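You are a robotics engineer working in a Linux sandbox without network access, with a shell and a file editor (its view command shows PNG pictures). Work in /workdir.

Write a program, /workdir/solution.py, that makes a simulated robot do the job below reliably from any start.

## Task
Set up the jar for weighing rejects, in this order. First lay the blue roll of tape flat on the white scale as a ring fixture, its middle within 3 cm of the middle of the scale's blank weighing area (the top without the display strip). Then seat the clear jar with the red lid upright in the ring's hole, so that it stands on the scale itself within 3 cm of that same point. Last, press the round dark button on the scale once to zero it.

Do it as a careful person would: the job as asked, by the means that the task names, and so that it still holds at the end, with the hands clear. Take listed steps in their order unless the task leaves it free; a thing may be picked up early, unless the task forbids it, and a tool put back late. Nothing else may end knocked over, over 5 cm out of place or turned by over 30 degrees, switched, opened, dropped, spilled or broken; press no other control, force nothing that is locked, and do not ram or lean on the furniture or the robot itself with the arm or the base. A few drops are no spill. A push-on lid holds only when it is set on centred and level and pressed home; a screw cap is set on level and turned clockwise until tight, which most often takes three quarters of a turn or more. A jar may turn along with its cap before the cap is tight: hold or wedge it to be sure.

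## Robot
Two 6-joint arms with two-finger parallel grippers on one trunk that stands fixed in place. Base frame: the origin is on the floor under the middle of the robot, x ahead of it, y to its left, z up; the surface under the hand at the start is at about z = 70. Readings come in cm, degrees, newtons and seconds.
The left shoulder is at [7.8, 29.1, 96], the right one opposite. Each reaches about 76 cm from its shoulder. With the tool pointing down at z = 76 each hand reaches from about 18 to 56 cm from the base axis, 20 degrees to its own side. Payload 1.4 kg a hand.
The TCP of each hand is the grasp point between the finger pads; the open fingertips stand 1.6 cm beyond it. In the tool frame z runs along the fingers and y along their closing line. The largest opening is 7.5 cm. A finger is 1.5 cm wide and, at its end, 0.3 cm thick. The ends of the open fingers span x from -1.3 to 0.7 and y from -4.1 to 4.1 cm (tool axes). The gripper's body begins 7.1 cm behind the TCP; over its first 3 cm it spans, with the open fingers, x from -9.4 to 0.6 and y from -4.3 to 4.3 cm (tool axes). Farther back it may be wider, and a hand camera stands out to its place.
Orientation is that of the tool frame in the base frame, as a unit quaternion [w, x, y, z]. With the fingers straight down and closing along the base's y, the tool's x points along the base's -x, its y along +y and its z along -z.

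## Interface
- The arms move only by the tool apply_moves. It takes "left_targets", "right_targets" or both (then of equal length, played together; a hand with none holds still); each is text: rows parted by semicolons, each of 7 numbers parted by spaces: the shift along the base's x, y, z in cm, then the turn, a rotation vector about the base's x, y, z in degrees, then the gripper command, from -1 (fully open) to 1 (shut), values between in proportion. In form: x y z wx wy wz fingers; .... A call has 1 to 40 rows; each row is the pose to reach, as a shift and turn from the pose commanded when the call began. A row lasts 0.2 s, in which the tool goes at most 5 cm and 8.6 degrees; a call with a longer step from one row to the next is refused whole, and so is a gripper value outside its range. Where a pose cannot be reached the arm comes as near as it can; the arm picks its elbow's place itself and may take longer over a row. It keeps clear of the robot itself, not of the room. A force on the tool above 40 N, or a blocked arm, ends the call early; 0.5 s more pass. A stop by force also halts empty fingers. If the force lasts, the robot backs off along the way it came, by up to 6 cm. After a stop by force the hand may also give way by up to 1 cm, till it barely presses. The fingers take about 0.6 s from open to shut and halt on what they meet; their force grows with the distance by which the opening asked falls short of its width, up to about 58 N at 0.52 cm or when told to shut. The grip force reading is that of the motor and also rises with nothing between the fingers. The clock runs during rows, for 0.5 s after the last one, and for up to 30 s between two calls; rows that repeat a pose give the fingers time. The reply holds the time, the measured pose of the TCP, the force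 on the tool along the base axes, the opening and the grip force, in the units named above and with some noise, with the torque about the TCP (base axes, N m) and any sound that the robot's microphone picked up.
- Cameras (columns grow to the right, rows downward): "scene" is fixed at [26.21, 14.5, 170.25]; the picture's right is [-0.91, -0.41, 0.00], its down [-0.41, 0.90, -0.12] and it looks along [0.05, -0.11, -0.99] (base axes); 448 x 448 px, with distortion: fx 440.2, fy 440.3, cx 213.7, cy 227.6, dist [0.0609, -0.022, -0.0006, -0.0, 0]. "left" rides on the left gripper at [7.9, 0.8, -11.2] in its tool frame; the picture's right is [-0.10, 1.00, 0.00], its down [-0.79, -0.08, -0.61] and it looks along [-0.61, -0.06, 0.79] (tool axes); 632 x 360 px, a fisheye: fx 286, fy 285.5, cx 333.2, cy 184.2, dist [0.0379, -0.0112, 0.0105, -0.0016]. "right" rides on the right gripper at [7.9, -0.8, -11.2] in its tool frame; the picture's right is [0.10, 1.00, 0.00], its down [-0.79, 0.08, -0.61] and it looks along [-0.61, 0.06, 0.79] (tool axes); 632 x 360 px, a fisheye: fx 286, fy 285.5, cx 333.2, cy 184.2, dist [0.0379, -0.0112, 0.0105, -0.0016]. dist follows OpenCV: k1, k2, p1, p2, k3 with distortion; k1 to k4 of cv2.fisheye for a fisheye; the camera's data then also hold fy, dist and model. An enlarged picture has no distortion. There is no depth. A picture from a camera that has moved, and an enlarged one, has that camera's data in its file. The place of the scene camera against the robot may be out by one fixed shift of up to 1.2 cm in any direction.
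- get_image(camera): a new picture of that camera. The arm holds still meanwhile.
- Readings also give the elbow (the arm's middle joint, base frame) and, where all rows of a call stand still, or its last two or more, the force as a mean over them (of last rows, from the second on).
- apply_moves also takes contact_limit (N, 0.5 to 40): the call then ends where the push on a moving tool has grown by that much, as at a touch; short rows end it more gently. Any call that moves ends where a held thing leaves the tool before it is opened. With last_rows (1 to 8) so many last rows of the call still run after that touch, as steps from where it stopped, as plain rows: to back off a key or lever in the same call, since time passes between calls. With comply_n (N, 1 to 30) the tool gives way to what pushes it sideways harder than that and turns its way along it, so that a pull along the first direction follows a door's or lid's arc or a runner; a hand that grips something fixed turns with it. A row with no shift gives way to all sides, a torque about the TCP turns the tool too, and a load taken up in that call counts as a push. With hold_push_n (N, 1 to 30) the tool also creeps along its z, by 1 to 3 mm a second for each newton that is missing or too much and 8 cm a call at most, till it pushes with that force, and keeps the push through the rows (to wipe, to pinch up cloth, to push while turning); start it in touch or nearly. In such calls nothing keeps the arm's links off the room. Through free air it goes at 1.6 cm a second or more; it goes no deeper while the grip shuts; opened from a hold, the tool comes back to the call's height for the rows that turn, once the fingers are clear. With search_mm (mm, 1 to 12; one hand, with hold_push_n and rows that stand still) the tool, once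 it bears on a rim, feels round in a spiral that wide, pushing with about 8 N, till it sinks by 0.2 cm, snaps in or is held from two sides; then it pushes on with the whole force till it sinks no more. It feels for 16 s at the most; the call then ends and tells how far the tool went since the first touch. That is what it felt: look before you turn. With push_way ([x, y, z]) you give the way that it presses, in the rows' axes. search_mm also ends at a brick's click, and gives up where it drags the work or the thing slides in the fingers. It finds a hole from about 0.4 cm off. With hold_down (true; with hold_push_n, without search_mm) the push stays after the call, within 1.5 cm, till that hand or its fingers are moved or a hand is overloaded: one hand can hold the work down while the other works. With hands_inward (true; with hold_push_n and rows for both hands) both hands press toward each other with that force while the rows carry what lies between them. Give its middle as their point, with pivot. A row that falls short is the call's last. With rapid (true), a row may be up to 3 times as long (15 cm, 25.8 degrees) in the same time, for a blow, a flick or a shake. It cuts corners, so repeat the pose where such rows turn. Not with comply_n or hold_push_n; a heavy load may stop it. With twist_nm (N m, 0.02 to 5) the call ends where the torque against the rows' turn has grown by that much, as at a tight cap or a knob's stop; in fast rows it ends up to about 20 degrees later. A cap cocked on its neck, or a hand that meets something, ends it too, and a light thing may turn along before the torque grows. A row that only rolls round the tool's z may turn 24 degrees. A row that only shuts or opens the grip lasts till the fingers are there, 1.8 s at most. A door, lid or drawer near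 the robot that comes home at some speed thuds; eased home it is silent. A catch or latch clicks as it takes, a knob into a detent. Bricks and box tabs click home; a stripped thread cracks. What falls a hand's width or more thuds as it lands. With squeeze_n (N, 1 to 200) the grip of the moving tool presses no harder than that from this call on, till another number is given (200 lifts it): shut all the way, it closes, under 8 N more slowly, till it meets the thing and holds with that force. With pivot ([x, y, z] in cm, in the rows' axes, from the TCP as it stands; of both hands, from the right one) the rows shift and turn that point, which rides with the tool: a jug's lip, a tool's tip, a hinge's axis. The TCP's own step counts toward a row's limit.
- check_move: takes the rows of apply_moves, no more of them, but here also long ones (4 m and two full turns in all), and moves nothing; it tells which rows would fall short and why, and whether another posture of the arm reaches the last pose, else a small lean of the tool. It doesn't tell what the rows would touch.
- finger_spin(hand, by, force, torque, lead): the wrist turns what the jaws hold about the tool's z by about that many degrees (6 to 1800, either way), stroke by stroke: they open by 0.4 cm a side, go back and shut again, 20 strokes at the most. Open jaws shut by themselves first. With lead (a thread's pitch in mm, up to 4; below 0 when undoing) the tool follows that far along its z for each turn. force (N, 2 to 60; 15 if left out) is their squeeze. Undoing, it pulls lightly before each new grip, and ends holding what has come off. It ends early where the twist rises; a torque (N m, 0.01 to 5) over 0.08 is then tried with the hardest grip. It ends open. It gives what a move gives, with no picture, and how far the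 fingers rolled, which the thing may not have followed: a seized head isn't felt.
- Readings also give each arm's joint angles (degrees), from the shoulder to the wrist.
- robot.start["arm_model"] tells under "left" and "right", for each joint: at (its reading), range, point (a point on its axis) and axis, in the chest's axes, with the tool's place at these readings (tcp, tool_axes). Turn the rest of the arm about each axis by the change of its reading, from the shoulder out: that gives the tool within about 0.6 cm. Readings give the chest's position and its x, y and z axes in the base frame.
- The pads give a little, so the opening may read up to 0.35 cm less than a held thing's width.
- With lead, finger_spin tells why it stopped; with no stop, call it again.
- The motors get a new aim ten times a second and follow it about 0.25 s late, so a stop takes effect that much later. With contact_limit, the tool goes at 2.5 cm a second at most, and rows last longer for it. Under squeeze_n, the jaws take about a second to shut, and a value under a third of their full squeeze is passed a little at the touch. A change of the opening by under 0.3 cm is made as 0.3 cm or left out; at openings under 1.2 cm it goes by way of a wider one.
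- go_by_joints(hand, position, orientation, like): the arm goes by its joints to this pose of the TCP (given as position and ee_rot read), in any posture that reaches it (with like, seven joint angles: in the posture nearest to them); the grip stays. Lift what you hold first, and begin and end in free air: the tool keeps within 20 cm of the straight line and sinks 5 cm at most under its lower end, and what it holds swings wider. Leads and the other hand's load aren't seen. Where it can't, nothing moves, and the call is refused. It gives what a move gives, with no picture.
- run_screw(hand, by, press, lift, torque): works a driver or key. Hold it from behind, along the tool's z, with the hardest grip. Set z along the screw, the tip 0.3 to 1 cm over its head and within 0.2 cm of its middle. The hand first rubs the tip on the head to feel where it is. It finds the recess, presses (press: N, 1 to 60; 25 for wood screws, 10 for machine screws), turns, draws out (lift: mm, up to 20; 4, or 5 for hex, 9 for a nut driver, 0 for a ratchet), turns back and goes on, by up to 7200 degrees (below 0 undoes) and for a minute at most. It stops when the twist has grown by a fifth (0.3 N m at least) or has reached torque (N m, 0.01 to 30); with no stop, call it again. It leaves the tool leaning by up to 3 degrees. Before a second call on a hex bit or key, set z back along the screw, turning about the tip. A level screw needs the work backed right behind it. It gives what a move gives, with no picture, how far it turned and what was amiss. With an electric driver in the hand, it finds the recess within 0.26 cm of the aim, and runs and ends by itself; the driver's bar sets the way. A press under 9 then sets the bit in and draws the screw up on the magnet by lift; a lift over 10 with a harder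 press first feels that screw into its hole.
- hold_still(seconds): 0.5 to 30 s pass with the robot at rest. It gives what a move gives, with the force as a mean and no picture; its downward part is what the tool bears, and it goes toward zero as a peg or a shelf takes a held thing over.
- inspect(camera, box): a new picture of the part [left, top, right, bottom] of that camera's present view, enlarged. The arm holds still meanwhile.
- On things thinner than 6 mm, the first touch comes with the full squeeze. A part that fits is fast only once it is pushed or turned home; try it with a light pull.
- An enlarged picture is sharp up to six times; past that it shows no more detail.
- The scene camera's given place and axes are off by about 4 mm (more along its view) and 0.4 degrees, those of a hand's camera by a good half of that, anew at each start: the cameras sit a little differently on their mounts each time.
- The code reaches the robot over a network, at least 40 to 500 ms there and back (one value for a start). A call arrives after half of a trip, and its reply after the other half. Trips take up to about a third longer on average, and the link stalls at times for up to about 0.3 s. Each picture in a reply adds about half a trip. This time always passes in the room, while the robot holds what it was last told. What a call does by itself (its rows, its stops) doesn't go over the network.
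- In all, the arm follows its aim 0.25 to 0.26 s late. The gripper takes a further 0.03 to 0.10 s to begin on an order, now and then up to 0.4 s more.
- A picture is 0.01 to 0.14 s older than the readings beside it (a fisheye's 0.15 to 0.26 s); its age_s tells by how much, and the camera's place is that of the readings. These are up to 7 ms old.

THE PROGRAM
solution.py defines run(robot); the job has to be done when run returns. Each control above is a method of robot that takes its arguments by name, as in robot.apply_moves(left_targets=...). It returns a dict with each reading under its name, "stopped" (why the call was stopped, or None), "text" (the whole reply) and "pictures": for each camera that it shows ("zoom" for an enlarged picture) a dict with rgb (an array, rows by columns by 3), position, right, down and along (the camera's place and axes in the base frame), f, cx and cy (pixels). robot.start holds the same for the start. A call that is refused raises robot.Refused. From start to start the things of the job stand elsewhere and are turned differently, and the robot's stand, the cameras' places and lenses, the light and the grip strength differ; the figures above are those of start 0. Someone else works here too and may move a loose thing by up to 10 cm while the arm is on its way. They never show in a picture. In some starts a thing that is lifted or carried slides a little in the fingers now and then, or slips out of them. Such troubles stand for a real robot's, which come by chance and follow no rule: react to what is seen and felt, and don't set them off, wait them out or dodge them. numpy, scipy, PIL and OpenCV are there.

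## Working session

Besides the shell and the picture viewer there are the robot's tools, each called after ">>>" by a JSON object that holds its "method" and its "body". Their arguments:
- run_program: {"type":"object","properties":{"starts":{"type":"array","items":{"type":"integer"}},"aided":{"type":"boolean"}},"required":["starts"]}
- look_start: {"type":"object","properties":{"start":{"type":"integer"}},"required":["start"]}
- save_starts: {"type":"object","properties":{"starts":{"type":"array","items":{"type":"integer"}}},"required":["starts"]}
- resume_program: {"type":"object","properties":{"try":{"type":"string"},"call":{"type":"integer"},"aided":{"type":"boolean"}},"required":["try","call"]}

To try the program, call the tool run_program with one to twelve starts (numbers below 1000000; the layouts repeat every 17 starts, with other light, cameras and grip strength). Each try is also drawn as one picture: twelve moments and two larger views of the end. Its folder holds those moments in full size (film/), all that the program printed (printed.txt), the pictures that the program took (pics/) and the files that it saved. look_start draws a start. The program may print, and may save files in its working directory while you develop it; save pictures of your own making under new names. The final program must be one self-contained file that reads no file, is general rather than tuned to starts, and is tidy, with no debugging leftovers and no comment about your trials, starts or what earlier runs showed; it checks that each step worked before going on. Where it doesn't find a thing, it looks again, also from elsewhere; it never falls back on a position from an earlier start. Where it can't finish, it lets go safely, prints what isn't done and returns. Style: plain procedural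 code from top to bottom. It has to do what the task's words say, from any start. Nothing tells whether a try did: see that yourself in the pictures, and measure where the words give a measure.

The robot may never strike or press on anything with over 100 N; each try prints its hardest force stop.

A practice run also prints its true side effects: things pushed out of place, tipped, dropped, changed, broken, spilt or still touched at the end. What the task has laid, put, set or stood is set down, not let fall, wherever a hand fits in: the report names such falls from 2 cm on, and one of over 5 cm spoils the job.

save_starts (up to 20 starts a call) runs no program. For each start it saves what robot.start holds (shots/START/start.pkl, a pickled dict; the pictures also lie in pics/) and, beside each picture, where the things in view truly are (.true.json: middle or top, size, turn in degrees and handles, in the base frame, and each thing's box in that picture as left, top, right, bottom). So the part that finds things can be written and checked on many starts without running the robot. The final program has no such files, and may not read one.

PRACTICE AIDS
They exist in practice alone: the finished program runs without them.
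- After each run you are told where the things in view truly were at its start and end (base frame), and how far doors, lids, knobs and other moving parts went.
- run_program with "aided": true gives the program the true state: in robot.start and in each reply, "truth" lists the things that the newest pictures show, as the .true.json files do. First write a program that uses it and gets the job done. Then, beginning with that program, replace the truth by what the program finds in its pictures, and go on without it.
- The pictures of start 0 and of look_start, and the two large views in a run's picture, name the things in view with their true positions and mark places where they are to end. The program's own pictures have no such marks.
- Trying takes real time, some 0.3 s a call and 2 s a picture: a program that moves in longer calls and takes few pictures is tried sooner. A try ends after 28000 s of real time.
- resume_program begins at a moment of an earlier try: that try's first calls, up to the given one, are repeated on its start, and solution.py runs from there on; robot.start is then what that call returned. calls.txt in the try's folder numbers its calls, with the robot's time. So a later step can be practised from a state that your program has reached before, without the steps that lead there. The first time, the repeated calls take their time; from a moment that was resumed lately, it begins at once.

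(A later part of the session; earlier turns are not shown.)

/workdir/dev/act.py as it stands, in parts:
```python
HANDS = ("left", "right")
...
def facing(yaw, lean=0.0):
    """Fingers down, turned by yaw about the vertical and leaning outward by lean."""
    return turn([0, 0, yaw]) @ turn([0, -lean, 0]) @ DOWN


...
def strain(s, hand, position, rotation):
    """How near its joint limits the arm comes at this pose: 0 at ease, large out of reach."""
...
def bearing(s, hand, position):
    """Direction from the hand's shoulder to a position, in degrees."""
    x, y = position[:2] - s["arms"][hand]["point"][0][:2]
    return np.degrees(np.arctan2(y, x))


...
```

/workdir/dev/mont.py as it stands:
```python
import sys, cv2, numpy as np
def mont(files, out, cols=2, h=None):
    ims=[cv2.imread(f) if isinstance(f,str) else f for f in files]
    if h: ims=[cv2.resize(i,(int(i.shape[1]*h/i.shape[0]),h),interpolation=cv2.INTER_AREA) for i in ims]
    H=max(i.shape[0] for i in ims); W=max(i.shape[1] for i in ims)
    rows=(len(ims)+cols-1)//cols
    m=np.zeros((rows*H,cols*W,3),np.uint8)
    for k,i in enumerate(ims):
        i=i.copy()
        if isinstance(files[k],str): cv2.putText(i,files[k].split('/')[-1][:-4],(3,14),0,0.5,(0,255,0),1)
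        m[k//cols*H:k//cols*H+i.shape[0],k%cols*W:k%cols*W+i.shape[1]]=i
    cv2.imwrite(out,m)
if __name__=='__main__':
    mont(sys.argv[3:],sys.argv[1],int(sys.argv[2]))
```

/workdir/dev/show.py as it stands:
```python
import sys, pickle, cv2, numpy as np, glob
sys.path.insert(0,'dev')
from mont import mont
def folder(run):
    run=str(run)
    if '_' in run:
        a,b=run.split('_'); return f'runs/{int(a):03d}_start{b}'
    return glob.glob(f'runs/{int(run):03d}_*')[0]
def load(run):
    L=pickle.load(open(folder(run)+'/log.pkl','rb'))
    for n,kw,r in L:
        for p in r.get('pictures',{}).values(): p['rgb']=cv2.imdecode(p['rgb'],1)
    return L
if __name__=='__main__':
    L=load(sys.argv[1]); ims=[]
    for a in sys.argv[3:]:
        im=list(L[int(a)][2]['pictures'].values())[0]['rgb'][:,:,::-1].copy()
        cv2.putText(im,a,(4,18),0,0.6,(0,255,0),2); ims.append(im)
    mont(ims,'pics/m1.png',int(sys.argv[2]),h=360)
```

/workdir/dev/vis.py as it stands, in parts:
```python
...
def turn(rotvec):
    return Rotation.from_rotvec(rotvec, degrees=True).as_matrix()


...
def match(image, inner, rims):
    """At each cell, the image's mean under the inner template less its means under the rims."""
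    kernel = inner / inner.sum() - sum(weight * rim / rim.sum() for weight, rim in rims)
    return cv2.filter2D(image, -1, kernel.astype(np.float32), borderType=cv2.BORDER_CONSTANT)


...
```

```bash
cd /workdir && cat > dev/lines.py <<'EOF'
import sys, re
sys.path.insert(0,'dev')
from show import folder
a,b=int(sys.argv[2]),int(sys.argv[3]); n=0
for l in open(folder(sys.argv[1])+'/printed.txt'):
    m=re.match(r'(\d+) ',l)
    if m: n=int(m.group(1))
    if a<=n<=b and l.strip():
        l=re.sub(r'stopped in row (\d+) \(\w+ hand\): the force on the tool changed.*',r'TOUCH\1',l)
        l=l.replace("get_image {'camera': ",'img ').replace("{'contact_limit': ",'cl').replace(", ('btn', -0.0)","")
        print(re.sub(r' +',' ',l.rstrip())[:210])
EOF
python3 dev/lines.py 8_17 52 61; echo; python3 dev/lines.py 8_10 64 72; echo; python3 dev/lines.py 8_18 64 70
```

```text
52 t59.1 l 2 by [-0.2 0.04 -1.99 0.92 1.65 -0.78 1. ] -> [46.72 2.46 81.84] F [-2.2, 2.1, 0.9] op 6.24 27.5
53 img 'left'} [('tape', [46.9, 2.0, 73.0], 0), (' jar', [47.0, 1.9, 80.2], 1)]
 * left tilt [-0.22 -2.12] {'scale': (([45.19, 2.17, 70.03, 0.69]), 0.44), 'ring': (([47.17, 2.15, 71.83, 0. ]), 0.63)}
 * held jar top shift [-0.02 -0.02 -0.06] foot shift [ 0.36 -0.39 -0.05] tilt [-2.31 -2.38] {'jar': 0.43333333333333335}
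54 t60.5 l 2 by [ 0.07 -0.06 -0.91 -0.62 0.17 0.01 1. ] -> [46.98 2.34 81.05] F [6.4, -5.2, -0.1] op 6.24 27.6
55 img 'left'} [('tape', [46.9, 2.0, 73.0], 0), (' jar', [47.2, 1.6, 79.4], 0)]
56 t62.2 l 6 by [-0.18 0.06 -2.12 0.09 0.2 0.3 1. ] cl8} -> [46.83 2.38 80.09] F [1.0, -1.9, -0.5] op 6.24 27.3 TOUCH4
 * touched
57 t63.2 l 5 by [-0.04 0.02 -1.96 -0.24 -0.06 0.41 1. ] cl8} -> [46.79 2.4 80.13] F [-1.5, 0.1, 0.0] op 6.24 27.5 TOUCH2
 * touched
58 t64.2 l 7 by [ 0.01 0. -2.8 -0.16 -0.2 0.31 1. ] cl8} -> [46.81 2.38 80.14] F [-3.5, 2.1, 0.3] op 6.24 26.9 TOUCH2
 * touched
 * down [-0.01 -0.01 2.41]
59 img 'left'} [('tape', [46.9, 2.0, 73.0], 0), (' jar', [47.0, 1.7, 78.5], 1)]
60 t66.1 l 4 by [ 0. 0. 0. 0. 0. 0. -1.] -> [46.82 2.33 80.22] F [-4.0, 3.2, -0.3] op 7.5 0.1
61 t68.0 l 6 by [-0.01 0.05 6.92 -0.16 -0.2 0.31 -1. ] -> [46.58 2.51 85.68] F [3.9, -2.7, -2.6] op 7.5 0.0

64 img 'left'} [('tape', [46.8, 1.9, 73.0], 0), (' jar', [46.8, 2.0, 80.2], 0)]
 * left tilt [1.59 4.09] {'scale': (([44.77, 1.11, 70.3 , 1.45]), 0.32), 'ring': (([46.72, 1.03, 72.1 , 0. ]), 0.62)}
 * held jar top shift [-0.13 -0.11 -0.1 ] foot shift [ 0.59 0.04 -0.08] tilt [ 0.94 -4.49] {'jar': 0.6833333333333333}
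65 t64.8 l 2 by [-0.1 -0.04 -0.85 -0.64 -0.1 -0.11 1. ] -> [46.53 0.98 81.34] F [0.2, -0.5, 0.2] op 6.12 29.6
66 img 'left'} [('tape', [46.8, 1.9, 73.0], 0), (' jar', [46.7, 2.0, 79.1], 0)]
67 t65.9 l 5 by [ 0.05 -0.02 -1.74 -0.55 -0.55 -0.07 1. ] cl8} -> [46.53 1.11 81.03] F [-4.7, 2.5, -1.0] op 6.12 29.1 TOUCH2
 * touched
68 t67.2 l 6 by [ 0.05 -0.15 -2.23 -0.49 -0.78 -0.31 1. ] cl8} -> [46.59 1.06 80.29] F [4.5, -2.5, -1.3] op 6.12 29.2 TOUCH4
 * touched
69 t68.2 l 6 by [-0.01 -0.1 -2.29 -0.37 -0.28 -0.21 1. ] cl8} -> [46.45 1.13 79.99] F [-3.1, 1.5, -1.4] op 6.12 28.9 TOUCH2
 * touched
 * down [-0.2 0.23 1.59]
70 img 'left'} [('tape', [46.8, 1.9, 73.0], 0), (' jar', [46.6, 2.0, 77.7], 0)]
71 t69.9 l 4 by [ 0. 0. 0. 0. 0. 0. -1.] -> [46.46 1.11 79.6 ] F [2.3, -0.1, -1.1] op 7.5 0.1
72 t71.6 l 6 by [-0.01 0.02 7.39 -0.34 -0.4 -0.21 -1. ] -> [46.76 0.98 87.78] F [-5.8, 2.3, -0.9] op 7.5 0.1

64 img 'left'} [('tape', [42.4, -2.4, 73.0], 0), (' jar', [42.3, -2.5, 79.0], 1)]
65 t80.5 l 5 by [ 0.1 0.03 -1.63 -0.47 -0.64 -0.25 1. ] cl8} -> [41.92 -2.79 80.65] F [-3.8, 2.5, -0.5] op 6.23 29.6 TOUCH2
 * touched
66 t81.7 l 6 by [ 0.18 -0. -2.08 -0.7 -0.64 -0.13 1. ] cl8} -> [42.06 -2.95 80.48] F [1.7, -1.4, -0.4] op 6.23 28.8 TOUCH2
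 * touched
67 t83.3 l 7 by [ 0.04 0.16 -2.71 -0.47 -0.29 -0.03 1. ] cl8} -> [42.17 -2.93 79.76] F [9.2, -7.4, -0.5] op 6.23 29.5 TOUCH4
 * touched
 * down [ 0.07 -0.11 1.59]
68 img 'left'} [('tape', [42.4, -2.4, 73.0], 0), (' jar', [42.4, -2.5, 77.6], 1)]
69 t85.6 l 4 by [ 0. 0. 0. 0. 0. 0. -1.] -> [41.98 -2.81 79.75] F [1.5, -2.4, -0.3] op 7.5 0.1
70 t87.6 l 6 by [ 0.19 -0.12 7.01 -0.47 -0.41 -0.26 -1. ] -> [43.54 -3.99 87.08] F [-1.2, 0.8, -0.8] op 7.5 0.1
```

```bash
cd /workdir && python3 dev/lines.py 8_7 16 29 | grep -v "^ \* right"; echo; python3 dev/lines.py 8_12 66 80| grep -v "^ \* left"; python3 dev/show.py 8_12 3 65 67 69 71 74 76 80 83 19
```

```text
16 t17.1 r 4 by [0. 0. 0. 0. 0. 0. 1.] {'squeeze_n': 30} -> [ 33.39 -23.5 71.96] F [0.0, 1.1, 1.3] op 1.82 25.7
17 img 'right'} [('tape', [32.6, -19.3, 71.3], 0), (' jar', [39.7, 16.5, 74.4], 0)]
 * held ring top shift [ 0.19 -0.06 -0.02] foot shift [ 0.2 -0.06 -0.02] tilt [-0.04 -0.18] {'ring': 0.6180555555555556}
18 t18.9 r 4 by [ 0. 0. 4.44 -0.1 -0.08 -0.19 1. ] -> [ 32.78 -23.69 75.67] F [0.3, 0.7, -4.6] op 1.82 26.0
19 img 'right'} [('tape', [32.0, -19.5, 74.9], 1), (' jar', [39.7, 16.5, 74.4], 0)]
 * held ring top shift [ 0.24 -0.06 -0.05] foot shift [ 0.2 -0.07 -0.05] tilt [-0.15 0.92] {'ring': 0.6597222222222222}
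20 t22.5 r 14 by [11.01 22.16 0.47 0.38 -1.01 19.37 1. ] -> [44.4 -1.49 76.76] F [-5.4, -5.2, 0.2] op 1.73 28.3
21 img 'right'} [('tape', [42.1, 1.6, 75.7], 5), (' jar', [39.7, 16.5, 74.4], 0)]
 * held ring top shift [ 0.12 -0.04 -0.1 ] foot shift [-0.05 -0.16 -0.1 ] tilt [-2.49 3.74] {'ring': 0.6736111111111112}
22 t23.7 r 2 by [-0.26 0.34 -1.29 -0.57 1.12 0.63 1. ] -> [44.14 -1.18 75.41] F [-4.2, -3.8, -0.2] op 1.73 28.0
23 img 'right'} [('tape', [41.8, 1.9, 74.3], 7), (' jar', [39.7, 16.5, 74.4], 0)]
 * held ring top shift [ 0.16 0.03 -0.11] foot shift [-0.08 -0.13 -0.11] tilt [-3.44 5.13] {'ring': 0.7013888888888888}
24 t25.0 r 2 by [-0.03 0.03 -0.74 0.4 -0.09 -0.01 1. ] -> [44.28 -1.03 75.11] F [-0.6, 0.0, 1.5] op 1.73 28.4
25 t26.0 r 2 by [-0.17 -0.12 -0.05 0.12 0.29 -0. 1. ] -> [44.07 -1.17 74.73] F [4.1, 3.6, -0.8] op 1.73 27.8
26 img 'right'} [('tape', [41.7, 1.9, 73.7], 6), (' jar', [39.7, 16.5, 74.4], 0)]
27 t27.3 r 4 by [ 0.04 0.02 -1.16 0.18 -0.17 -0.12 1. ] cl8} -> [44.11 -1.2 74.7 ] F [-0.9, -2.0, -0.2] op 1.73 28.1 TOUCH3
 * touched
 * down [-0. -0.06 0.72]
28 img 'right'} [('tape', [41.7, 1.9, 73.6], 6), (' jar', [39.7, 16.5, 74.4], 0)]
29 t29.0 r 4 by [ 0. 0. 0. 0. 0. 0. -0.23] -> [44.09 -1.2 74.7 ] F [-3.8, -3.0, 0.3] op 4.63 0.1

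66 t97.5 l 4 by [0. 0. 0. 0. 0. 0. 1.] {'squeeze_n': 30} -> [34.9 34.23 75.87] F [0.5, 0.3, 1.0] op 6.12 28.3
67 img 'left'} [('tape', [42.0, 2.2, 73.0], 0), (' jar', [35.4, 34.3, 74.4], 0)]
 * held jar top shift [-0.09 0.02 -0.08] foot shift [ 0.68 -0.16 -0.06] tilt [-1.17 -4.77] {'jar': 0.75}
68 t100.3 l 6 by [ 0. 0. 7.13 -0.12 -0.07 0.05 1. ] -> [34.49 34.22 82.21] F [0.8, 0.0, -2.5] op 6.12 27.3
69 img 'left'} [('tape', [42.0, 2.2, 73.0], 0), (' jar', [35.0, 34.2, 80.2], 2)]
 * held jar top shift [ 0.14 0.06 -0.61] foot shift [ 0.51 -0.2 -0.59] tilt [-1.54 -2.22] {'jar': 0.7}
70 t106.2 l 21 by [ 9.02 -32.14 0.97 -2.35 0.9 -118.94 1. ] -> [43.89 2.08 84.1 ] F [0.1, -0.5, -0.8] op 6.12 27.0
71 img 'left'} [('tape', [42.0, 2.2, 73.0], 0), (' jar', [43.5, 1.9, 81.6], 2)]
 * held jar top shift [ 0.04 -0.03 -0.85] foot shift [-0.24 -0.47 -0.84] tilt [-2.53 1.64] {'jar': 0.6166666666666667}
72 t108.7 l 3 by [-1.58 0.21 -2.21 -0.2 -0.38 -0.61 1. ] -> [42.21 2.52 80.72] F [5.0, -4.6, -1.3] op 6.12 27.1
73 t110.0 l 2 by [ 0.1 -0.23 1.18 -0.83 -1.09 0.37 1. ] -> [42.44 2.2 82.09] F [4.4, -3.5, -1.0] op 6.12 27.2
74 img 'left'} [('tape', [42.0, 2.2, 73.0], 0), (' jar', [42.0, 2.1, 79.5], 1)]
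 * held jar top shift [-0.04 -0.04 -0.78] foot shift [-0.22 -0.4 -0.77] tilt [-2.06 1.02] {'jar': 0.6166666666666667}
75 t112.3 l 2 by [-0.1 -0.01 -0.94 0.01 0.21 0.37 1. ] -> [42.43 2.1 81.63] F [2.8, -1.9, 0.6] op 6.12 27.7
76 img 'left'} [('tape', [42.0, 2.2, 73.0], 0), (' jar', [42.0, 2.0, 79.1], 1)]
77 t115.1 l 6 by [-0.09 0.09 -2.48 0.23 0.49 -0.04 1. ] cl8} -> [42.43 1.99 80. ] F [1.1, 0.3, 1.4] op 6.12 27.3
78 t117.2 l 5 by [-0.09 0.2 -1.65 0.55 0.85 -0.3 1. ] cl8} -> [42.25 2.27 78.72] F [-0.7, 0.3, 0.2] op 6.12 27.0 TOUCH5
 * touched
79 t119.5 l 4 by [ 0.1 -0.08 -1.17 -0.08 0.14 -0.29 1. ] cl8} -> [42.25 2.35 78.72] F [0.3, -0.3, -0.6] op 6.12 27.6 TOUCH4
 * touched
 * down [-0.1 0.18 0.76]
80 img 'left'} [('tape', [42.0, 2.2, 73.0], 0), (' jar', [41.7, 2.1, 76.2], 1)]
```

View /workdir/pics/m1.png

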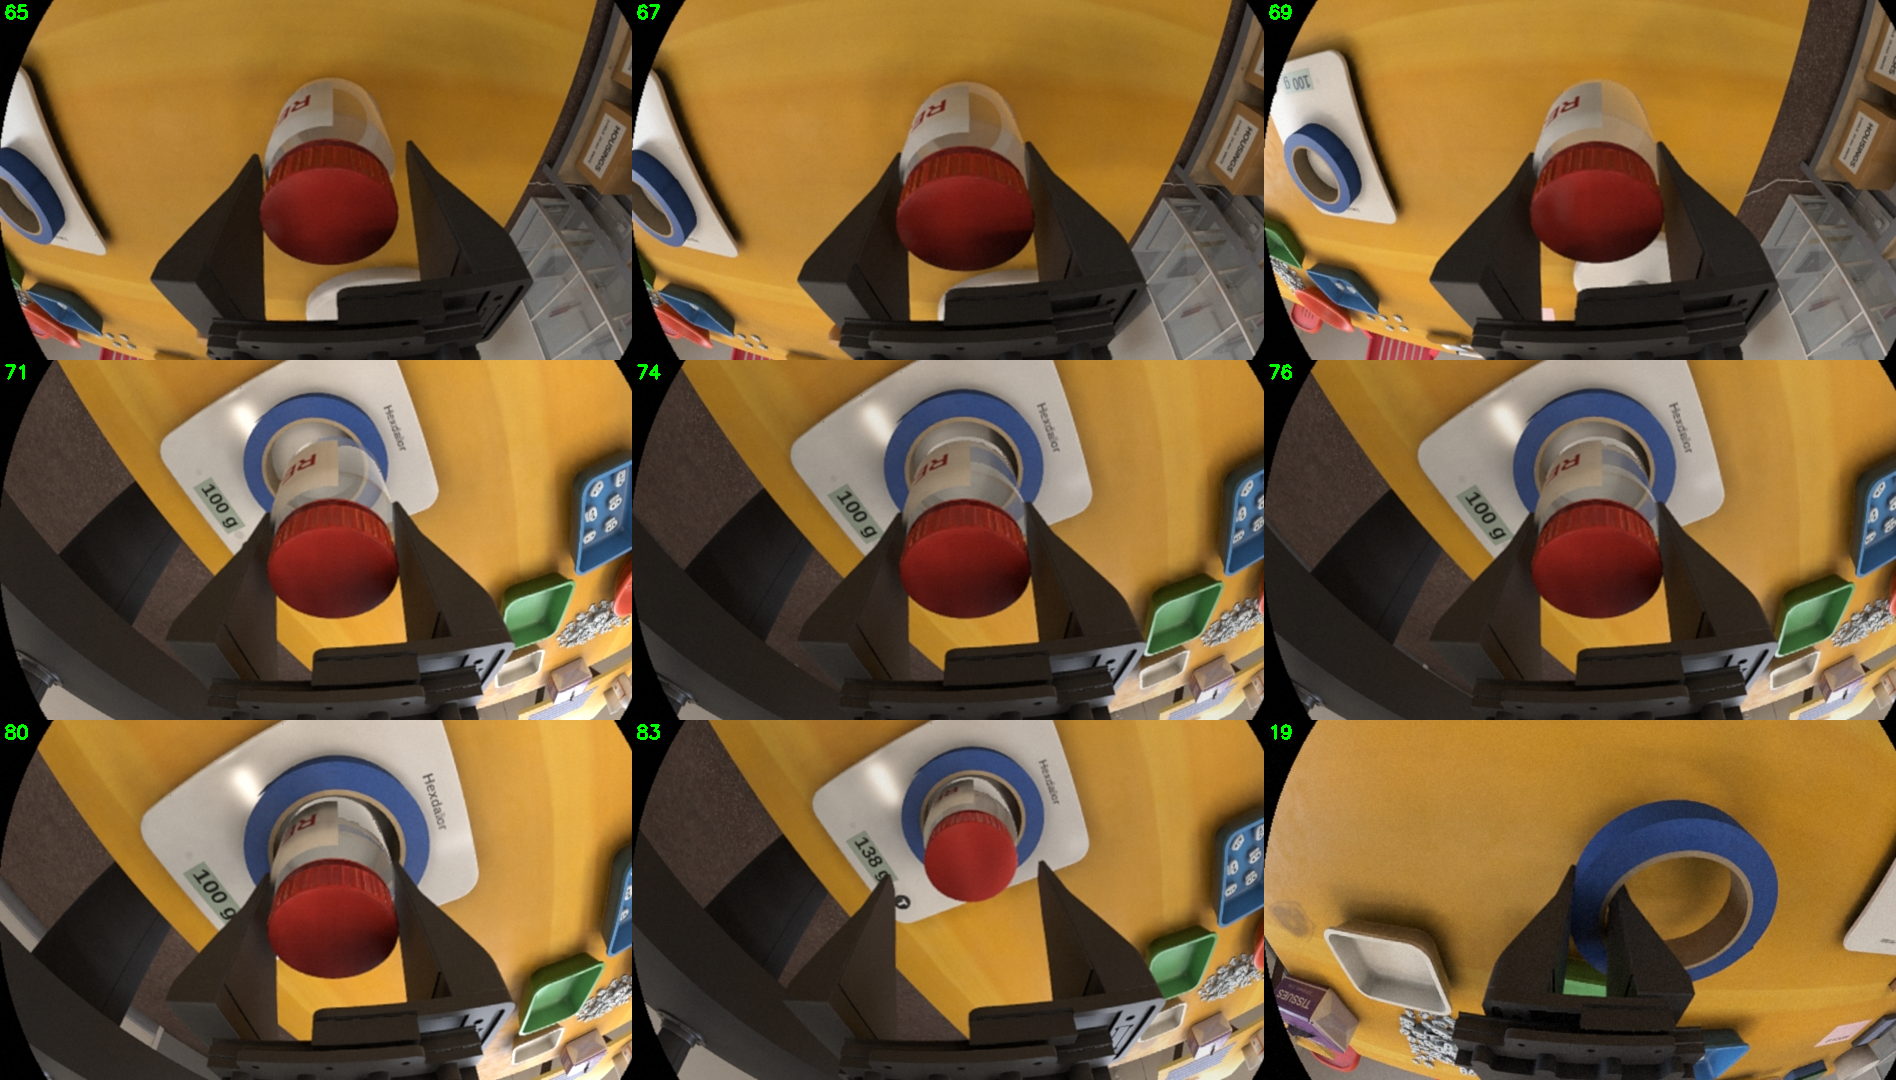

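```bash
cd /workdir && for d in runs/00[678]_*; do echo -n "$(basename $d): "; grep -a "heard" $d/printed.txt | sed -E 's/.* by \[([^]]*)\].* F (\[[^]]*\]).*/\1 F \2/' | tr -s ' ' | tr '\n' ';'; grep -a -A1 "heard" $d/printed.txt | tail -1; done; python3 - <<'EOF'
import pickle, numpy as np, scipy
np.set_printoptions(precision=2, suppress=True, linewidth=200)
st=pickle.load(open('shots/0/start.pkl','rb'))
m=st['arm_model']['left']
for k,v in m.items(): print(k, v)
print(scipy.__version__)
EOF
nproc
```

```text
006_start0:  0. 0. -0.35 0. 0. 0. 1. F [-1.8, 1.2, 1.5];   * press [ 0.03 -0.1  -0.11]
007_start1:  0.13 0.02 -2.24 0.13 -0.07 0.38 1. F [-3.9, 4.8, 4.9];   * press [-0.14  0.04 -0.3 ]
007_start2: -0.04 -0.07 -2.13 -0.1 -0.04 0.08 1. F [-3.0, 4.5, 5.1];   * press [-0.08  0.14 -0.25]
007_start3: -0.1 0.03 -1.98 -0.11 0.14 0.1 1. F [-1.2, 0.5, 4.0];   * press [ 0.1  -0.09 -0.21]
007_start4: -0.12 -0.11 -2.13 -0. -0.01 -0.03 1. F [-2.6, 3.1, 5.7];   * press [ 0.03  0.12 -0.19]
007_start5: -0.05 0.11 -2.06 0.36 0.15 -0.06 1. F [-3.6, 5.3, 4.4];   * press [ 0.1  -0.12 -0.13]
007_start6:  0.02 0.13 -2.4 -0. 0.06 0.11 1. F [-0.4, 0.9, 5.6];   * press [-0.04 -0.12 -0.21]
008_start10:  0.09 -0.04 -2.18 -0.12 -0.36 0.21 1. F [-2.6, 2.3, 6.2];   * press [-0.22  0.09 -0.32]
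008_start11:  0.05 0.14 -2.24 -0.07 -0.06 0.04 1. F [0.5, -1.1, 6.6];   * press [ 0.01 -0.08 -0.29]
008_start12: -0.08 0.12 -1.91 0.08 0.24 -0.04 1. F [-1.2, 1.9, 4.0];   * press [ 0.23 -0.31 -0.18]
008_start13: -0.01 0.04 -2.34 -0.1 -0.21 0.02 1. F [1.2, 0.9, 4.2];   * press [ 0.05  0.03 -0.31]
008_start14:  0.04 0.01 -2.27 -0.26 -0.3 0.17 1. F [-0.7, -1.2, 7.0];   * press [ 0.07 -0.14 -0.24]
008_start15: -0.11 0.01 -2.04 0.09 0.1 -0.1 1. F [-2.6, 2.4, 4.7];   * press [ 0.07 -0.04 -0.11]
008_start16:  0.02 0.2 -2.04 -0.11 -0.03 0.01 1. F [0.7, 0.3, 6.3];   * press [ 0.1  -0.3  -0.18]
008_start17:  0.12 -0.12 -2.13 -0.03 0.21 -0.1 1. F [-6.0, 4.5, 5.2];   * press [-0.03 -0.02 -0.21]
008_start18: -0.08 0.07 -2.64 0.36 0.12 -0.05 1. F [-3.1, 5.4, 5.7];   * press [ 0.09 -0.22 -0.28]
008_start7:  0.1 -0.05 -2.11 0. -0.18 -0.03 1. F [-3.3, 4.7, 5.4];   * press [-0.15  0.21 -0.21]
008_start8: -0.1 -0.05 -2.26 0.06 0.02 0.13 1. F [-2.1, 2.1, 6.6];   * press [ 0.14 -0.08 -0.28]
008_start9: -0.01 -0.12 -2.24 -0.02 0.28 -0. 1. F [-2.5, 1.9, 6.4];   * press [ 0.06  0.16 -0.29]
at [27.18, 9.62, 0.0, 85.78, 84.61, 90.37, 27.12]
range [[-148.0, 173.0], [-88.0, 118.0], [0.0, 0.0], [2.0, 175.0], [-88.0, 88.0], [2.0, 178.0], [-118.0, 118.0]]
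point [[6.0, 30.0, -4.09], [7.78, 29.08, 0.0], [7.78, 29.08, 0.0], [11.7, 27.07, 26.03], [33.9, 15.67, 29.69], [37.42, 13.87, 22.29], [33.91, 15.69, 18.76]]
axis [[0.0, 0.0, -1.0], [0.4568, 0.8896, 0.0], [0.0, 0.0, 0.0], [0.4568, 0.8896, 0.0], [0.4568, 0.8896, 0.0], [0.8896, -0.4568, -0.0002], [-0.0028, -0.0059, 1.0]]
slides [False, False, False, False, False, False, False]
tcp [29.55, 15.77, 5.65]
tool_axes [[-1.0, 0.0012, -0.0028], [0.0011, 1.0, 0.0059], [0.0028, 0.0059, -1.0]]
1.16.1
2
```

```bash
cd /workdir && mkdir -p dev/v1 && cp dev/vis.py dev/act.py dev/v1/ && cat > dev/t_lying.py <<'EOF'
import pickle, numpy as np, time
exec(open('dev/v1/vis.py').read()); exec(open('dev/v1/act.py').read())
st=pickle.load(open('shots/0/start.pkl','rb'))
s={"reading":st,"arms":st["arm_model"],"tilt":{h:np.zeros(2) for h in HANDS}}
def c(hand,p,R): return max(strain(s,hand,p+[0,0,r],R) for r in (0,8))
for xy in [(28,22),(35,28),(44,35),(42,16),(30,38),(50,22)]:
    print(xy)
    p=np.array([*xy,73.2])
    for lean in (60,45,-45,-60):
        row=[]
        for head in range(0,360,30):   # direction foot -> lid
            P=turn([0,0,head])@turn([0,90,0])
            best=999
            for yaw in (0,180):
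                R=P@facing(yaw,lean)
                if R[2,2]<0: best=min(c(h,p,R) for h in ('left',))
            row.append(int(best))
        up=[int(c('left',p+[0,0,3],facing(bearing(s,'left',p)+t,lean))) for t in range(-120,121,30)]
        print('  lean',lean,'pick',' '.join('%3d'%v for v in row),' | stand',' '.join('%3d'%v for v in up))
EOF
python3 dev/t_lying.py
```

```text
(28, 22)
  lean 60 pick   0   0   0   7  43 500 500  23   1   0   0   0  | stand 500 500  14 500 500 500  14 500 500
  lean 45 pick   4   0   0   3  38 500 500  20   0   0   0   6  | stand 500  19  17  33 500  33  17  19 500
  lean -45 pick 500 500 500  10  29 500  36  23  11 500 500 500  | stand  11   0   0   7  10   6   0   0  11
  lean -60 pick 500 500  16  12  21  26  26  18   8 500 500 500  | stand   7   0   8 500 500 500   8   0   7
(35, 28)
  lean 60 pick   0   0   0   0   9 500 500 500   0   0   0   0  | stand 500 500   6  29 500  29   6 500 500
  lean 45 pick 500 500   0   0   6 500 500 500   0   0   1 500  | stand 500  14   5  21  27  21   5  14 500
  lean -45 pick 500 500 500   9   8  22  26  19   3  19 500 500  | stand   2   0   3 500 500 500   3   0   2
  lean -60 pick 500 500 500   0   4  11  13  10   1   6 500 500  | stand   0   0 500 500 500 500 500   0   0
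(44, 35)
  lean 60 pick 500 500   6   0   0 500 500 500  15   0   0 500  | stand 500 500   0   9  15   9   0 500 500
  lean 45 pick 500 500 500   0   0 500 500 500  13   0  11 500  | stand 500   9   0   0   5   0   0   9 500
  lean -45 pick 500 500 500  18   0   0   4   2   0   0 500 500  | stand   2   0 500 500 500 500 500   0   2
  lean -60 pick 500 500 500   7   0   0   0   0   0   0 500 500  | stand   0   0 500 500 500 500 500   0   0
(42, 16)
  lean 60 pick 500   8   0   0 500 500 500  16   0   0 500 500  | stand 500 500   0   8  15   8   0 500 500
  lean 45 pick 500 500   0   0 500 500 500  15   0  10 500 500  | stand 500   9   0   0   4   0   0   9 500
  lean -45 pick 500 500  20   0   0   3   1   0   0 500 500 500  | stand   2   0 500 500 500 500 500   0   2
  lean -60 pick 500 500   9   0   0   0   0   0   0 500 500 500  | stand   1   1 500 500 500 500 500   1   1
(30, 38)
  lean 60 pick   0   0   0   0   0  26 500 500  40   3   0   0  | stand 500 500  12  36 500  36  12 500 500
  lean 45 pick   8   9   2   0   0  20 500 500  37   0   0   0  | stand 500  17  13  30  35  29  13  17 500
  lean -45 pick 500 500 500 500   4  21  33  34  24   5 500 500  | stand   8   0   0  10 500  10   0   0   8
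  lean -60 pick 500 500 500 500   4  15  21  22  17   7  16 500  | stand   5   0  11 500 500 500  11   0   5
(50, 22)
  lean 60 pick 500 500  12   0 500 500 500 500   0   0 500 500  | stand 500 500   0   0   0   0   0 500 500
  lean 45 pick 500 500 500   0 500 500 500 500   0 500 500 500  | stand 500   7   0   0   0   0   0   7 500
  lean -45 pick 500 500 500   0   0   0   0   0   0  26 500 500  | stand   7   0 500 500 500 500 500   0   7
  lean -60 pick 500 500  20   0   0   0   0   0   0  10 500 500  | stand   8 500 500 500 500 500 500 500   8
```

```bash
cd /workdir && cat > dev/vis.py <<'EOF'
"""Lay the roll of tape on the scale, seat the jar in it, and zero the scale.

Lengths are in cm and angles in degrees. Poses are 4 x 4 matrices in the base frame; a thing's pose has
its origin in the middle of its foot and z along its axis. A grip is the hand's pose in the thing's axes.
"""
import cv2
import numpy as np
from scipy.optimize import least_squares
from scipy.spatial.transform import Rotation

# The things. The scale's x axis points away from its display.
TABLE_Z = 70.0
WORK_AREA = np.array([[12.0, -62.0], [64.0, 62.0]])
RING_R, CORE_R, HOLE_R, RING_H = 5.6, 4.1, 3.8, 2.5
JAR_R, JAR_H, LID_R, LID_H = 3.2, 9.1, 2.73, 1.5
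SCALE_HALF, SCALE_CORNER, SCALE_H, PLATE_H = np.array([11.0, 8.5]), 2.4, 1.8, 0.4
DISPLAY_HALF, BUTTON_R, BUTTON_H = np.array([1.2, 3.0]), 0.85, 0.3
PAN = np.array([1.8, 0.0, SCALE_H])
DISPLAY = np.array([-8.6, 0.0, SCALE_H])
BUTTON = np.array([-8.6, -5.5, SCALE_H + BUTTON_H])
RADIUS = {"ring": RING_R, "jar": JAR_R}
HEIGHT = {"ring": RING_H, "jar": JAR_H}

# The hands.
HANDS = ("left", "right")
FULL_OPENING, TIP = 7.5, 1.6
TIP_MARKS = np.array([[0.34, -4.0, TIP], [0.34, 4.0, TIP]])
LOOKOUTS = ((31, 32, 95), (24, 46, 98), (38, 16, 97))
GRIP_HEIGHT = {"ring": 2.1, "jar": 6.2}
PAD_OFFSET = {"ring": 0.6, "jar": 0.3}
GRIP_WIDTH = {"ring": RING_R - HOLE_R, "jar": 2 * JAR_R}
GRIP_OPENING = {"ring": 4.6, "jar": FULL_OPENING}


# ---- Geometry ----

def turn(rotvec):
    return Rotation.from_rotvec(rotvec, degrees=True).as_matrix()


def pose(position, rotvec=(0, 0, 0)):
    result = np.eye(4)
    result[:3, :3], result[:3, 3] = turn(rotvec), position
    return result


def shifted(place, shift, rotvec=(0, 0, 0)):
    """The pose shifted and turned about its own origin, in the base's axes."""
    result = pose(place[:3, 3] + shift, rotvec)
    result[:3, :3] = result[:3, :3] @ place[:3, :3]
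    return result


def raised(place, rise):
    return shifted(place, [0, 0, rise])


def placed(points, place):
    return points @ place[:3, :3].T + place[:3, 3]


def apart(first, second):
    """Level distance between two poses."""
    return np.linalg.norm(first[:2, 3] - second[:2, 3])


def heading(way):
    return np.degrees(np.arctan2(way[1], way[0]))


def circle(count):
    a = np.linspace(0, 2 * np.pi, count, endpoint=False)
    return np.c_[np.cos(a), np.sin(a)]


def beside_scale(scale, points):
    """How far points lie outside the scale's outline (below 0 over it)."""
    over = np.abs(placed(points, np.linalg.inv(scale))[..., :2]) - SCALE_HALF + SCALE_CORNER
    return np.linalg.norm(np.maximum(over, 0), axis=-1) + np.minimum(np.max(over, axis=-1), 0) - SCALE_CORNER


def resting(scale, name, xy):
    """The pose in which the ring or the jar rests at a place: on the table, on the scale, or across its edge."""
    foot = np.r_[xy, TABLE_Z]
    gap = np.inf if scale is None else beside_scale(scale, foot)
    if gap < 0:
        return pose(foot + [0, 0, SCALE_H])
    if name == "jar" or gap > RING_R - 0.6:
        return pose(foot)
    slope = np.arctan(SCALE_H / (RING_R + gap))
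    outward = (beside_scale(scale, foot + 0.01 * np.eye(3)) - gap) / 0.01
    return pose(foot + [0, 0, RING_R * np.sin(slope)], np.degrees(slope) * np.cross([0, 0, 1], outward))


# ---- Pictures ----

def project(view, points):
    """Pixels at which a view shows base-frame points."""
    p = (np.atleast_2d(points) - view["pose"][:3, 3]) @ view["pose"][:3, :3]
    k = view.get("dist")
    if view.get("model") == "fisheye":
        r = np.hypot(p[:, 0], p[:, 1]) + 1e-9
        a = np.arctan2(r, p[:, 2])
        xy = p[:, :2] * (a * np.polyval([*k[::-1], 1.0], a * a) / r)[:, None]
    else:
        xy = p[:, :2] / np.maximum(p[:, 2:], 1e-3)
        if k is not None:
            x, y = np.clip(xy, -1.2, 1.2).T
            r2 = x * x + y * y
            gain = np.polyval([k[4], k[1], k[0], 1.0], r2)
            xy = np.c_[x * gain + 2 * k[2] * x * y + k[3] * (r2 + 2 * x * x),
                       y * gain + 2 * k[3] * x * y + k[2] * (r2 + 2 * y * y)]
    return xy * [view["f"], view.get("fy", view["f"])] + [view["cx"], view["cy"]]


def sample(image, pixels, outside=0.0):
    """An image's values at a two-dimensional array of pixels."""
    return cv2.remap(image, pixels.astype(np.float32), None, cv2.INTER_LINEAR, borderValue=(outside,) * 4)


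def make_view(picture):
    """A picture with its camera's pose and its colour classes."""
    axes = Rotation.from_matrix(np.array([picture["right"], picture["down"], picture["along"]], float).T)
    view = {**picture, "pose": pose(picture["position"], axes.as_rotvec(degrees=True))}
    r, g, b = cv2.split(cv2.GaussianBlur(picture["rgb"].astype(np.float32), (0, 0), 0.7))
    high, low = np.maximum(np.maximum(r, g), b), np.minimum(np.minimum(r, g), b)
    level = np.percentile(high, 85)
    blue = (b - r > 0.16 * (b + r) + 6) & (b > g + 4)
    red = (np.minimum(r - 2 * g + b, r - b) > 0.3 * r + 6) & (r > 0.25 * level)
    white = (low > 0.6 * high) & (high > 0.5 * level) & ~blue
    dark = (high < 0.42 * level) & (low > 0.4 * high) & ~blue & ~red
    for name, mask in (("blue", blue), ("red", red), ("white", white), ("dark", dark)):
        view[name] = mask.astype(np.float32)
    view["shade"] = {"blue": (b - r) / level, "red": (r - 2 * g + b) / level, "white": b / level, "grey": r / level}
    view["pivot"] = view["pose"][:3, 3]
    return view


def tilted(view, tilt):
    """The view with its camera turned about its pivot by a small tilt about the base's x and y."""
    return {**view, "pose": pose(view["pivot"], [*tilt, 0]) @ pose(-view["pivot"]) @ view["pose"]}


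def from_above(view, image, z, step, outside=0.0):
    """An image of the view as seen from straight above, at height z; also the x, y of its cells."""
    grid = np.stack(np.meshgrid(*(np.arange(a - 8, b + 8, step) for a, b in WORK_AREA.T), indexing="ij"), -1)
    points = np.c_[grid.reshape(-1, 2), np.full(grid.size // 2, z)]
    return sample(image, project(view, points).reshape(grid.shape), outside), grid


def template_grid(reach, step):
    line = np.arange(-round(reach / step), round(reach / step) + 1) * step
    return np.stack(np.meshgrid(line, line, indexing="ij"), -1)


def best_match(image, grid, area, inner, rims):
    """Where in the area the image's mean under the inner template most exceeds its weighted means under the rims."""
    kernel = inner / inner.sum() - sum(weight * rim / rim.sum() for weight, rim in rims)
    score = cv2.filter2D(image, -1, kernel.astype(np.float32), borderType=cv2.BORDER_CONSTANT)
    inside = np.all((grid >= area[0]) & (grid <= area[1]), axis=-1)
    cell = np.unravel_index(np.argmax(np.where(inside, score, -9)), score.shape)
    return score[cell], grid[cell]


def spot_round(view, name, scale):
    """Rough pose of the ring or the upright jar; None if it does not show."""
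    step = 0.3
    r = np.linalg.norm(template_grid(8.5, step), axis=-1)
    if name == "ring":
        colour, z, template = "blue", RING_H - 0.3, ((r > CORE_R) & (r < RING_R), [(1, r < 3), (1, (r > 7) & (r < 8.5))])
    else:
        colour, z, template = "red", JAR_H - LID_H / 2, (r < LID_R, [(2, (r > 4) & (r < 5.5))])
    foot = TABLE_Z + SCALE_H
    for _ in range(2):
        score, xy = best_match(*from_above(view, view[colour], foot + z, step), WORK_AREA, *template)
        place = resting(scale, name, xy)
        if place[2, 3] == foot:
            break
        foot = place[2, 3]
    return place if score > 0.3 else None


def spot_scale(view, known):
    """Rough pose of the scale, close to its known pose if there is one; None if it does not show."""
    step = 0.5
    likeness = view["white"] + 0.5 * np.maximum(view["blue"], view["red"]) + 0.3 * view["dark"]
    image, grid = from_above(view, likeness, TABLE_Z + SCALE_H, step, 0.3)
    area, yaws, best = WORK_AREA, np.arange(-90, 90, 6), (0.4, None)
    if known is not None:
        area, yaws, best = known[:2, 3] + [[-7], [7]], heading(known[:, 0]) + np.arange(-9, 10, 3), (0.2, None)
    for yaw in yaws:
        gap = np.max(np.abs(template_grid(17, step) @ turn([0, 0, yaw])[:2, :2]) - SCALE_HALF, axis=-1)
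        score, xy = best_match(image, grid, area, gap < 0, [(1, (gap > 0) & (gap < 2.5))])
        if score > best[0]:
            best = (score, pose([*xy, TABLE_Z], [0, 0, yaw]))
    return best[1]


def face_scale(view, scale):
    """The scale's pose, turned so that its display and button lie where the picture shows them."""
    spots = np.vstack([BUTTON[:2] + 0.6 * circle(8), DISPLAY[:2] + box_outline(DISPLAY_HALF - 0.4, 0)[0]])
    covers = np.maximum(view["dark"], np.maximum(view["blue"], view["red"]))
    choices = []
    for place in (scale, shifted(scale, 0, [0, 0, 180])):
        pixels = project(view, placed(np.c_[spots, np.full(len(spots), SCALE_H)], place))[None]
        light = np.minimum(sample(view["shade"]["grey"], pixels), 0.9)
        choices.append((np.mean(np.where(sample(covers, pixels, 1.0) > 0.5, 0.75, light)), place))
    return min(choices, key=lambda choice: choice[0])[1]


def box_outline(half, corner, spacing=0.6):
    """Points along a rounded rectangle and their outward directions."""
    points, outward = [], []
    for axis in (0, 1):
        along = np.arange(corner - half[1 - axis] + spacing / 2, half[1 - axis] - corner, spacing)
        for sign in (-1, 1):
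            normal = np.eye(2)[axis] * sign
            points.append(normal * half + np.outer(along, np.eye(2)[1 - axis]))
            outward.append(np.tile(normal, (len(along), 1)))
    if corner:
        ways = circle(24)[np.arange(24) % 6 > 0]
        points.append(np.sign(ways) * (half - corner) + corner * ways)
        outward.append(ways)
    return np.vstack(points), np.vstack(outward)


def outlines(name, eye):
    """A thing's edges as seen from the eye, in its own axes: (points, directions out of the colour, colour)."""
    if name == "ring":
        ways = circle(72)
        rims = [(RING_R * ways, ways, RING_H, RING_H, "blue"), (CORE_R * ways, -ways, RING_H, 0, "blue")]
    elif name == "jar":
        rims = [(LID_R * circle(60), circle(60), JAR_H, LID_H, "red")]
    else:
        frame, ways = box_outline(DISPLAY_HALF, 0)
        rims = [(*box_outline(SCALE_HALF, SCALE_CORNER), SCALE_H, PLATE_H, "white"),
                (DISPLAY[:2] + frame, -ways, SCALE_H, 0, "grey"),
                (BUTTON[:2] + BUTTON_R * circle(16), -circle(16), BUTTON[2], BUTTON_H, "grey")]
    return [(np.c_[points, top - depth * (np.sum((eye[:2] - points) * outward, axis=1) > 0)],
             np.c_[outward, np.zeros(len(outward))], colour) for points, outward, top, depth, colour in rims]


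def find_edges(view, place, points, outward, colour, reach):
    """For each outline point the picture's edge within reach of it: (pixel, normal, whether there is one)."""
    pixels = project(view, placed(points, place))
    tangent = project(view, placed(points + 0.05 * np.cross([0, 0, 1], outward), place)) - pixels
    across = project(view, placed(points + 0.05 * outward, place)) - pixels
    normal = np.c_[tangent[:, 1], -tangent[:, 0]] / (np.linalg.norm(tangent, axis=1, keepdims=True) + 1e-9)
    normal *= np.sign(np.sum(normal * across, axis=1, keepdims=True))
    span = max(2.5, reach * np.median(np.linalg.norm(tangent, axis=1)) / 0.05)
    offsets = np.arange(-span - 2.5, span + 2.51, 0.5)
    lines = pixels[:, None] + offsets[None, :, None] * normal[:, None]
    shade = sample(view["shade"][colour], lines)
    own = sample(view["white" if colour == "grey" else colour], lines, np.nan)
    fall = shade[:, 4:-6] - shade[:, 6:-4] + shade[:, 3:-7] - shade[:, 7:-3]
    valid = (np.fmax(own[:, :-10], own[:, 2:-8]) > 0.5) & np.isfinite(own[:, :-10] + own[:, 10:])
    if colour != "grey":
        valid &= (np.fmin(own[:, 10:], own[:, 8:-2]) < 0.5) & (sample(view["dark"], lines)[:, 10:] < 0.5)
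    peak = np.zeros_like(valid)
    peak[:, 1:-1] = (fall[:, 1:-1] >= fall[:, :-2]) & (fall[:, 1:-1] > fall[:, 2:])
    score = np.where(valid & peak, fall * (1 - 0.4 * np.abs(offsets[5:-5]) / span), 0)
    rows, k = np.arange(len(score)), np.clip(np.argmax(score, axis=1), 1, fall.shape[1] - 2)
    before, here, after = (fall[rows, k + d] for d in (-1, 0, 1))
    shift = offsets[k + 5] + 0.25 * (after - before) / np.maximum(2 * here - before - after, 1e-6)
    return pixels + shift[:, None] * normal, normal, score[rows, k] > 0.04


def damped(errors, softness):
    """Errors with the large ones made small, so that stray edges count for little."""
    return np.sign(errors) * softness * np.sqrt(np.log1p((errors / softness) ** 2))


def refine(view, things, slack):
    """Fit the things' poses, the camera's tilt and the things' common height to the picture's edges.

    slack says how far each may be off: six numbers (shift, turn) for a thing, three (tilt, height) under "view".
    Gives the poses, the tilt, and for each thing how firmly the edges fix it in its weakest direction (0 to 1).
    """
    limits = np.concatenate([slack[name] for name in ("view", *things)])
    free = limits > 0

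    def unpack(x):
        values = np.zeros(len(limits))
        values[free] = x
        moved = {name: shifted(place, change[:3] + [0, 0, values[2]], change[3:])
                 for (name, place), change in zip(things.items(), values[3:].reshape(-1, 6))}
        return tilted(view, values[:2]), moved, values[:2]

    def misses(x, edges):
        seen, moved, _ = unpack(x)
        return [np.sum((project(seen, placed(points, moved[name])) - pixels) * normal, axis=1)
                for name, points, _, pixels, normal in edges]

    x = np.zeros(np.sum(free))
    for reach, softness in ((1.5, 3.0), (1.0, 2.0), (0.6, 1.0), (0.3, 0.6), (0.2, 0.5)):
        seen, moved, _ = unpack(x)
        edges, counts = [], dict.fromkeys(things, 0)
        for name, place in moved.items():
            for points, outward, colour in outlines(name, placed(seen["pose"][:3, 3], np.linalg.inv(place))):
                if colour != "grey" or reach < 1:
                    pixels, normal, found = find_edges(seen, place, points, outward, colour, reach)
                    edges.append((name, points[found], outward[found, :2], pixels[found], normal[found]))
                    counts[name] += len(found)
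        x = least_squares(lambda x: np.r_[damped(np.concatenate(misses(x, edges)), softness), x / limits[free]],
                          x, max_nfev=12).x
    support = {name: np.zeros((2, 2)) for name in things}
    for (name, _, outward, _, _), errors in zip(edges, misses(x, edges)):
        fitting = outward[np.abs(errors) < 1.0]
        support[name] += 2 * fitting.T @ fitting / counts[name]
    return *unpack(x)[1:], {name: np.linalg.eigvalsh(support[name])[0] for name in things}


def find_tip(view, guess):
    """The pixel of a fingertip near the guess, or None if it does not stand out."""
    offsets = np.arange(-16, 16.1, 0.5)
    window = guess + np.stack(np.meshgrid(offsets, offsets), -1)
    patch = cv2.GaussianBlur(sample(view["rgb"].max(axis=2).astype(np.float32), window), (0, 0), 1)
    black, around = np.percentile(patch[-12:], 10), np.percentile(patch[:40], 30)
    if around < 2 * black:
        return None
    count, labels = cv2.connectedComponents((patch < (black + around) / 2).astype(np.uint8))
    finger = labels == np.argmax(np.bincount(labels[-1], minlength=count + 1)[1:]) + 1
    top = np.argmax(finger.any(axis=1))
    if not 2 < top < len(offsets) - 12 or finger[top + 8].sum() > 26:
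        return None
    return window[top:top + 8][finger[top:top + 8]].mean(axis=0)


def measure_mount(view, hand_pose):
    """How far the hand's camera sits from its given place (tool axes), from the open fingertips; or None."""
    tips = [find_tip(view, pixel) for pixel in project(view, placed(TIP_MARKS, hand_pose))]
    if any(tip is None for tip in tips):
        return None
    fit = least_squares(lambda shift: np.r_[(project(view, placed(TIP_MARKS - shift, hand_pose)) - tips).ravel(),
                                            1.5 * shift], np.zeros(3))
    return fit.x if fit.cost < 3 else None
EOF
python3 dev/show.py 8_7 3 1 2>/dev/null; python3 - <<'EOF'
import sys; sys.path.insert(0,'dev')
import os; os.chdir('/workdir')
from show import *
ims=[]
for run in ['7_1','7_2','7_3','7_4','7_5','7_6','8_7','8_8','8_9','8_10','8_11','8_12','8_13','8_14','8_15','8_16','8_17','8_18']:
    L=load(run); im=L[-1][2]['pictures']['zoom']['rgb'][:,:,::-1].copy(); cv2.putText(im,run,(4,28),0,1,(0,255,0),2); ims.append(im)
mont(ims,'pics/m1.png',6,h=220)
print({k:v for k,v in L[-1][2]['pictures']['zoom'].items() if k!='rgb'})
EOF
```

```text
{'position': array([  1.68, -32.77, 201.06]), 'right': array([ 0.6455, -0.7638,  0.    ]), 'down': array([-0.7237, -0.6117, -0.3194]), 'along': array([ 0.244 ,  0.2062, -0.9476]), 'f': 3579.0, 'cx': 346.1, 'cy': 150.9, 'age_s': 0.022}
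```

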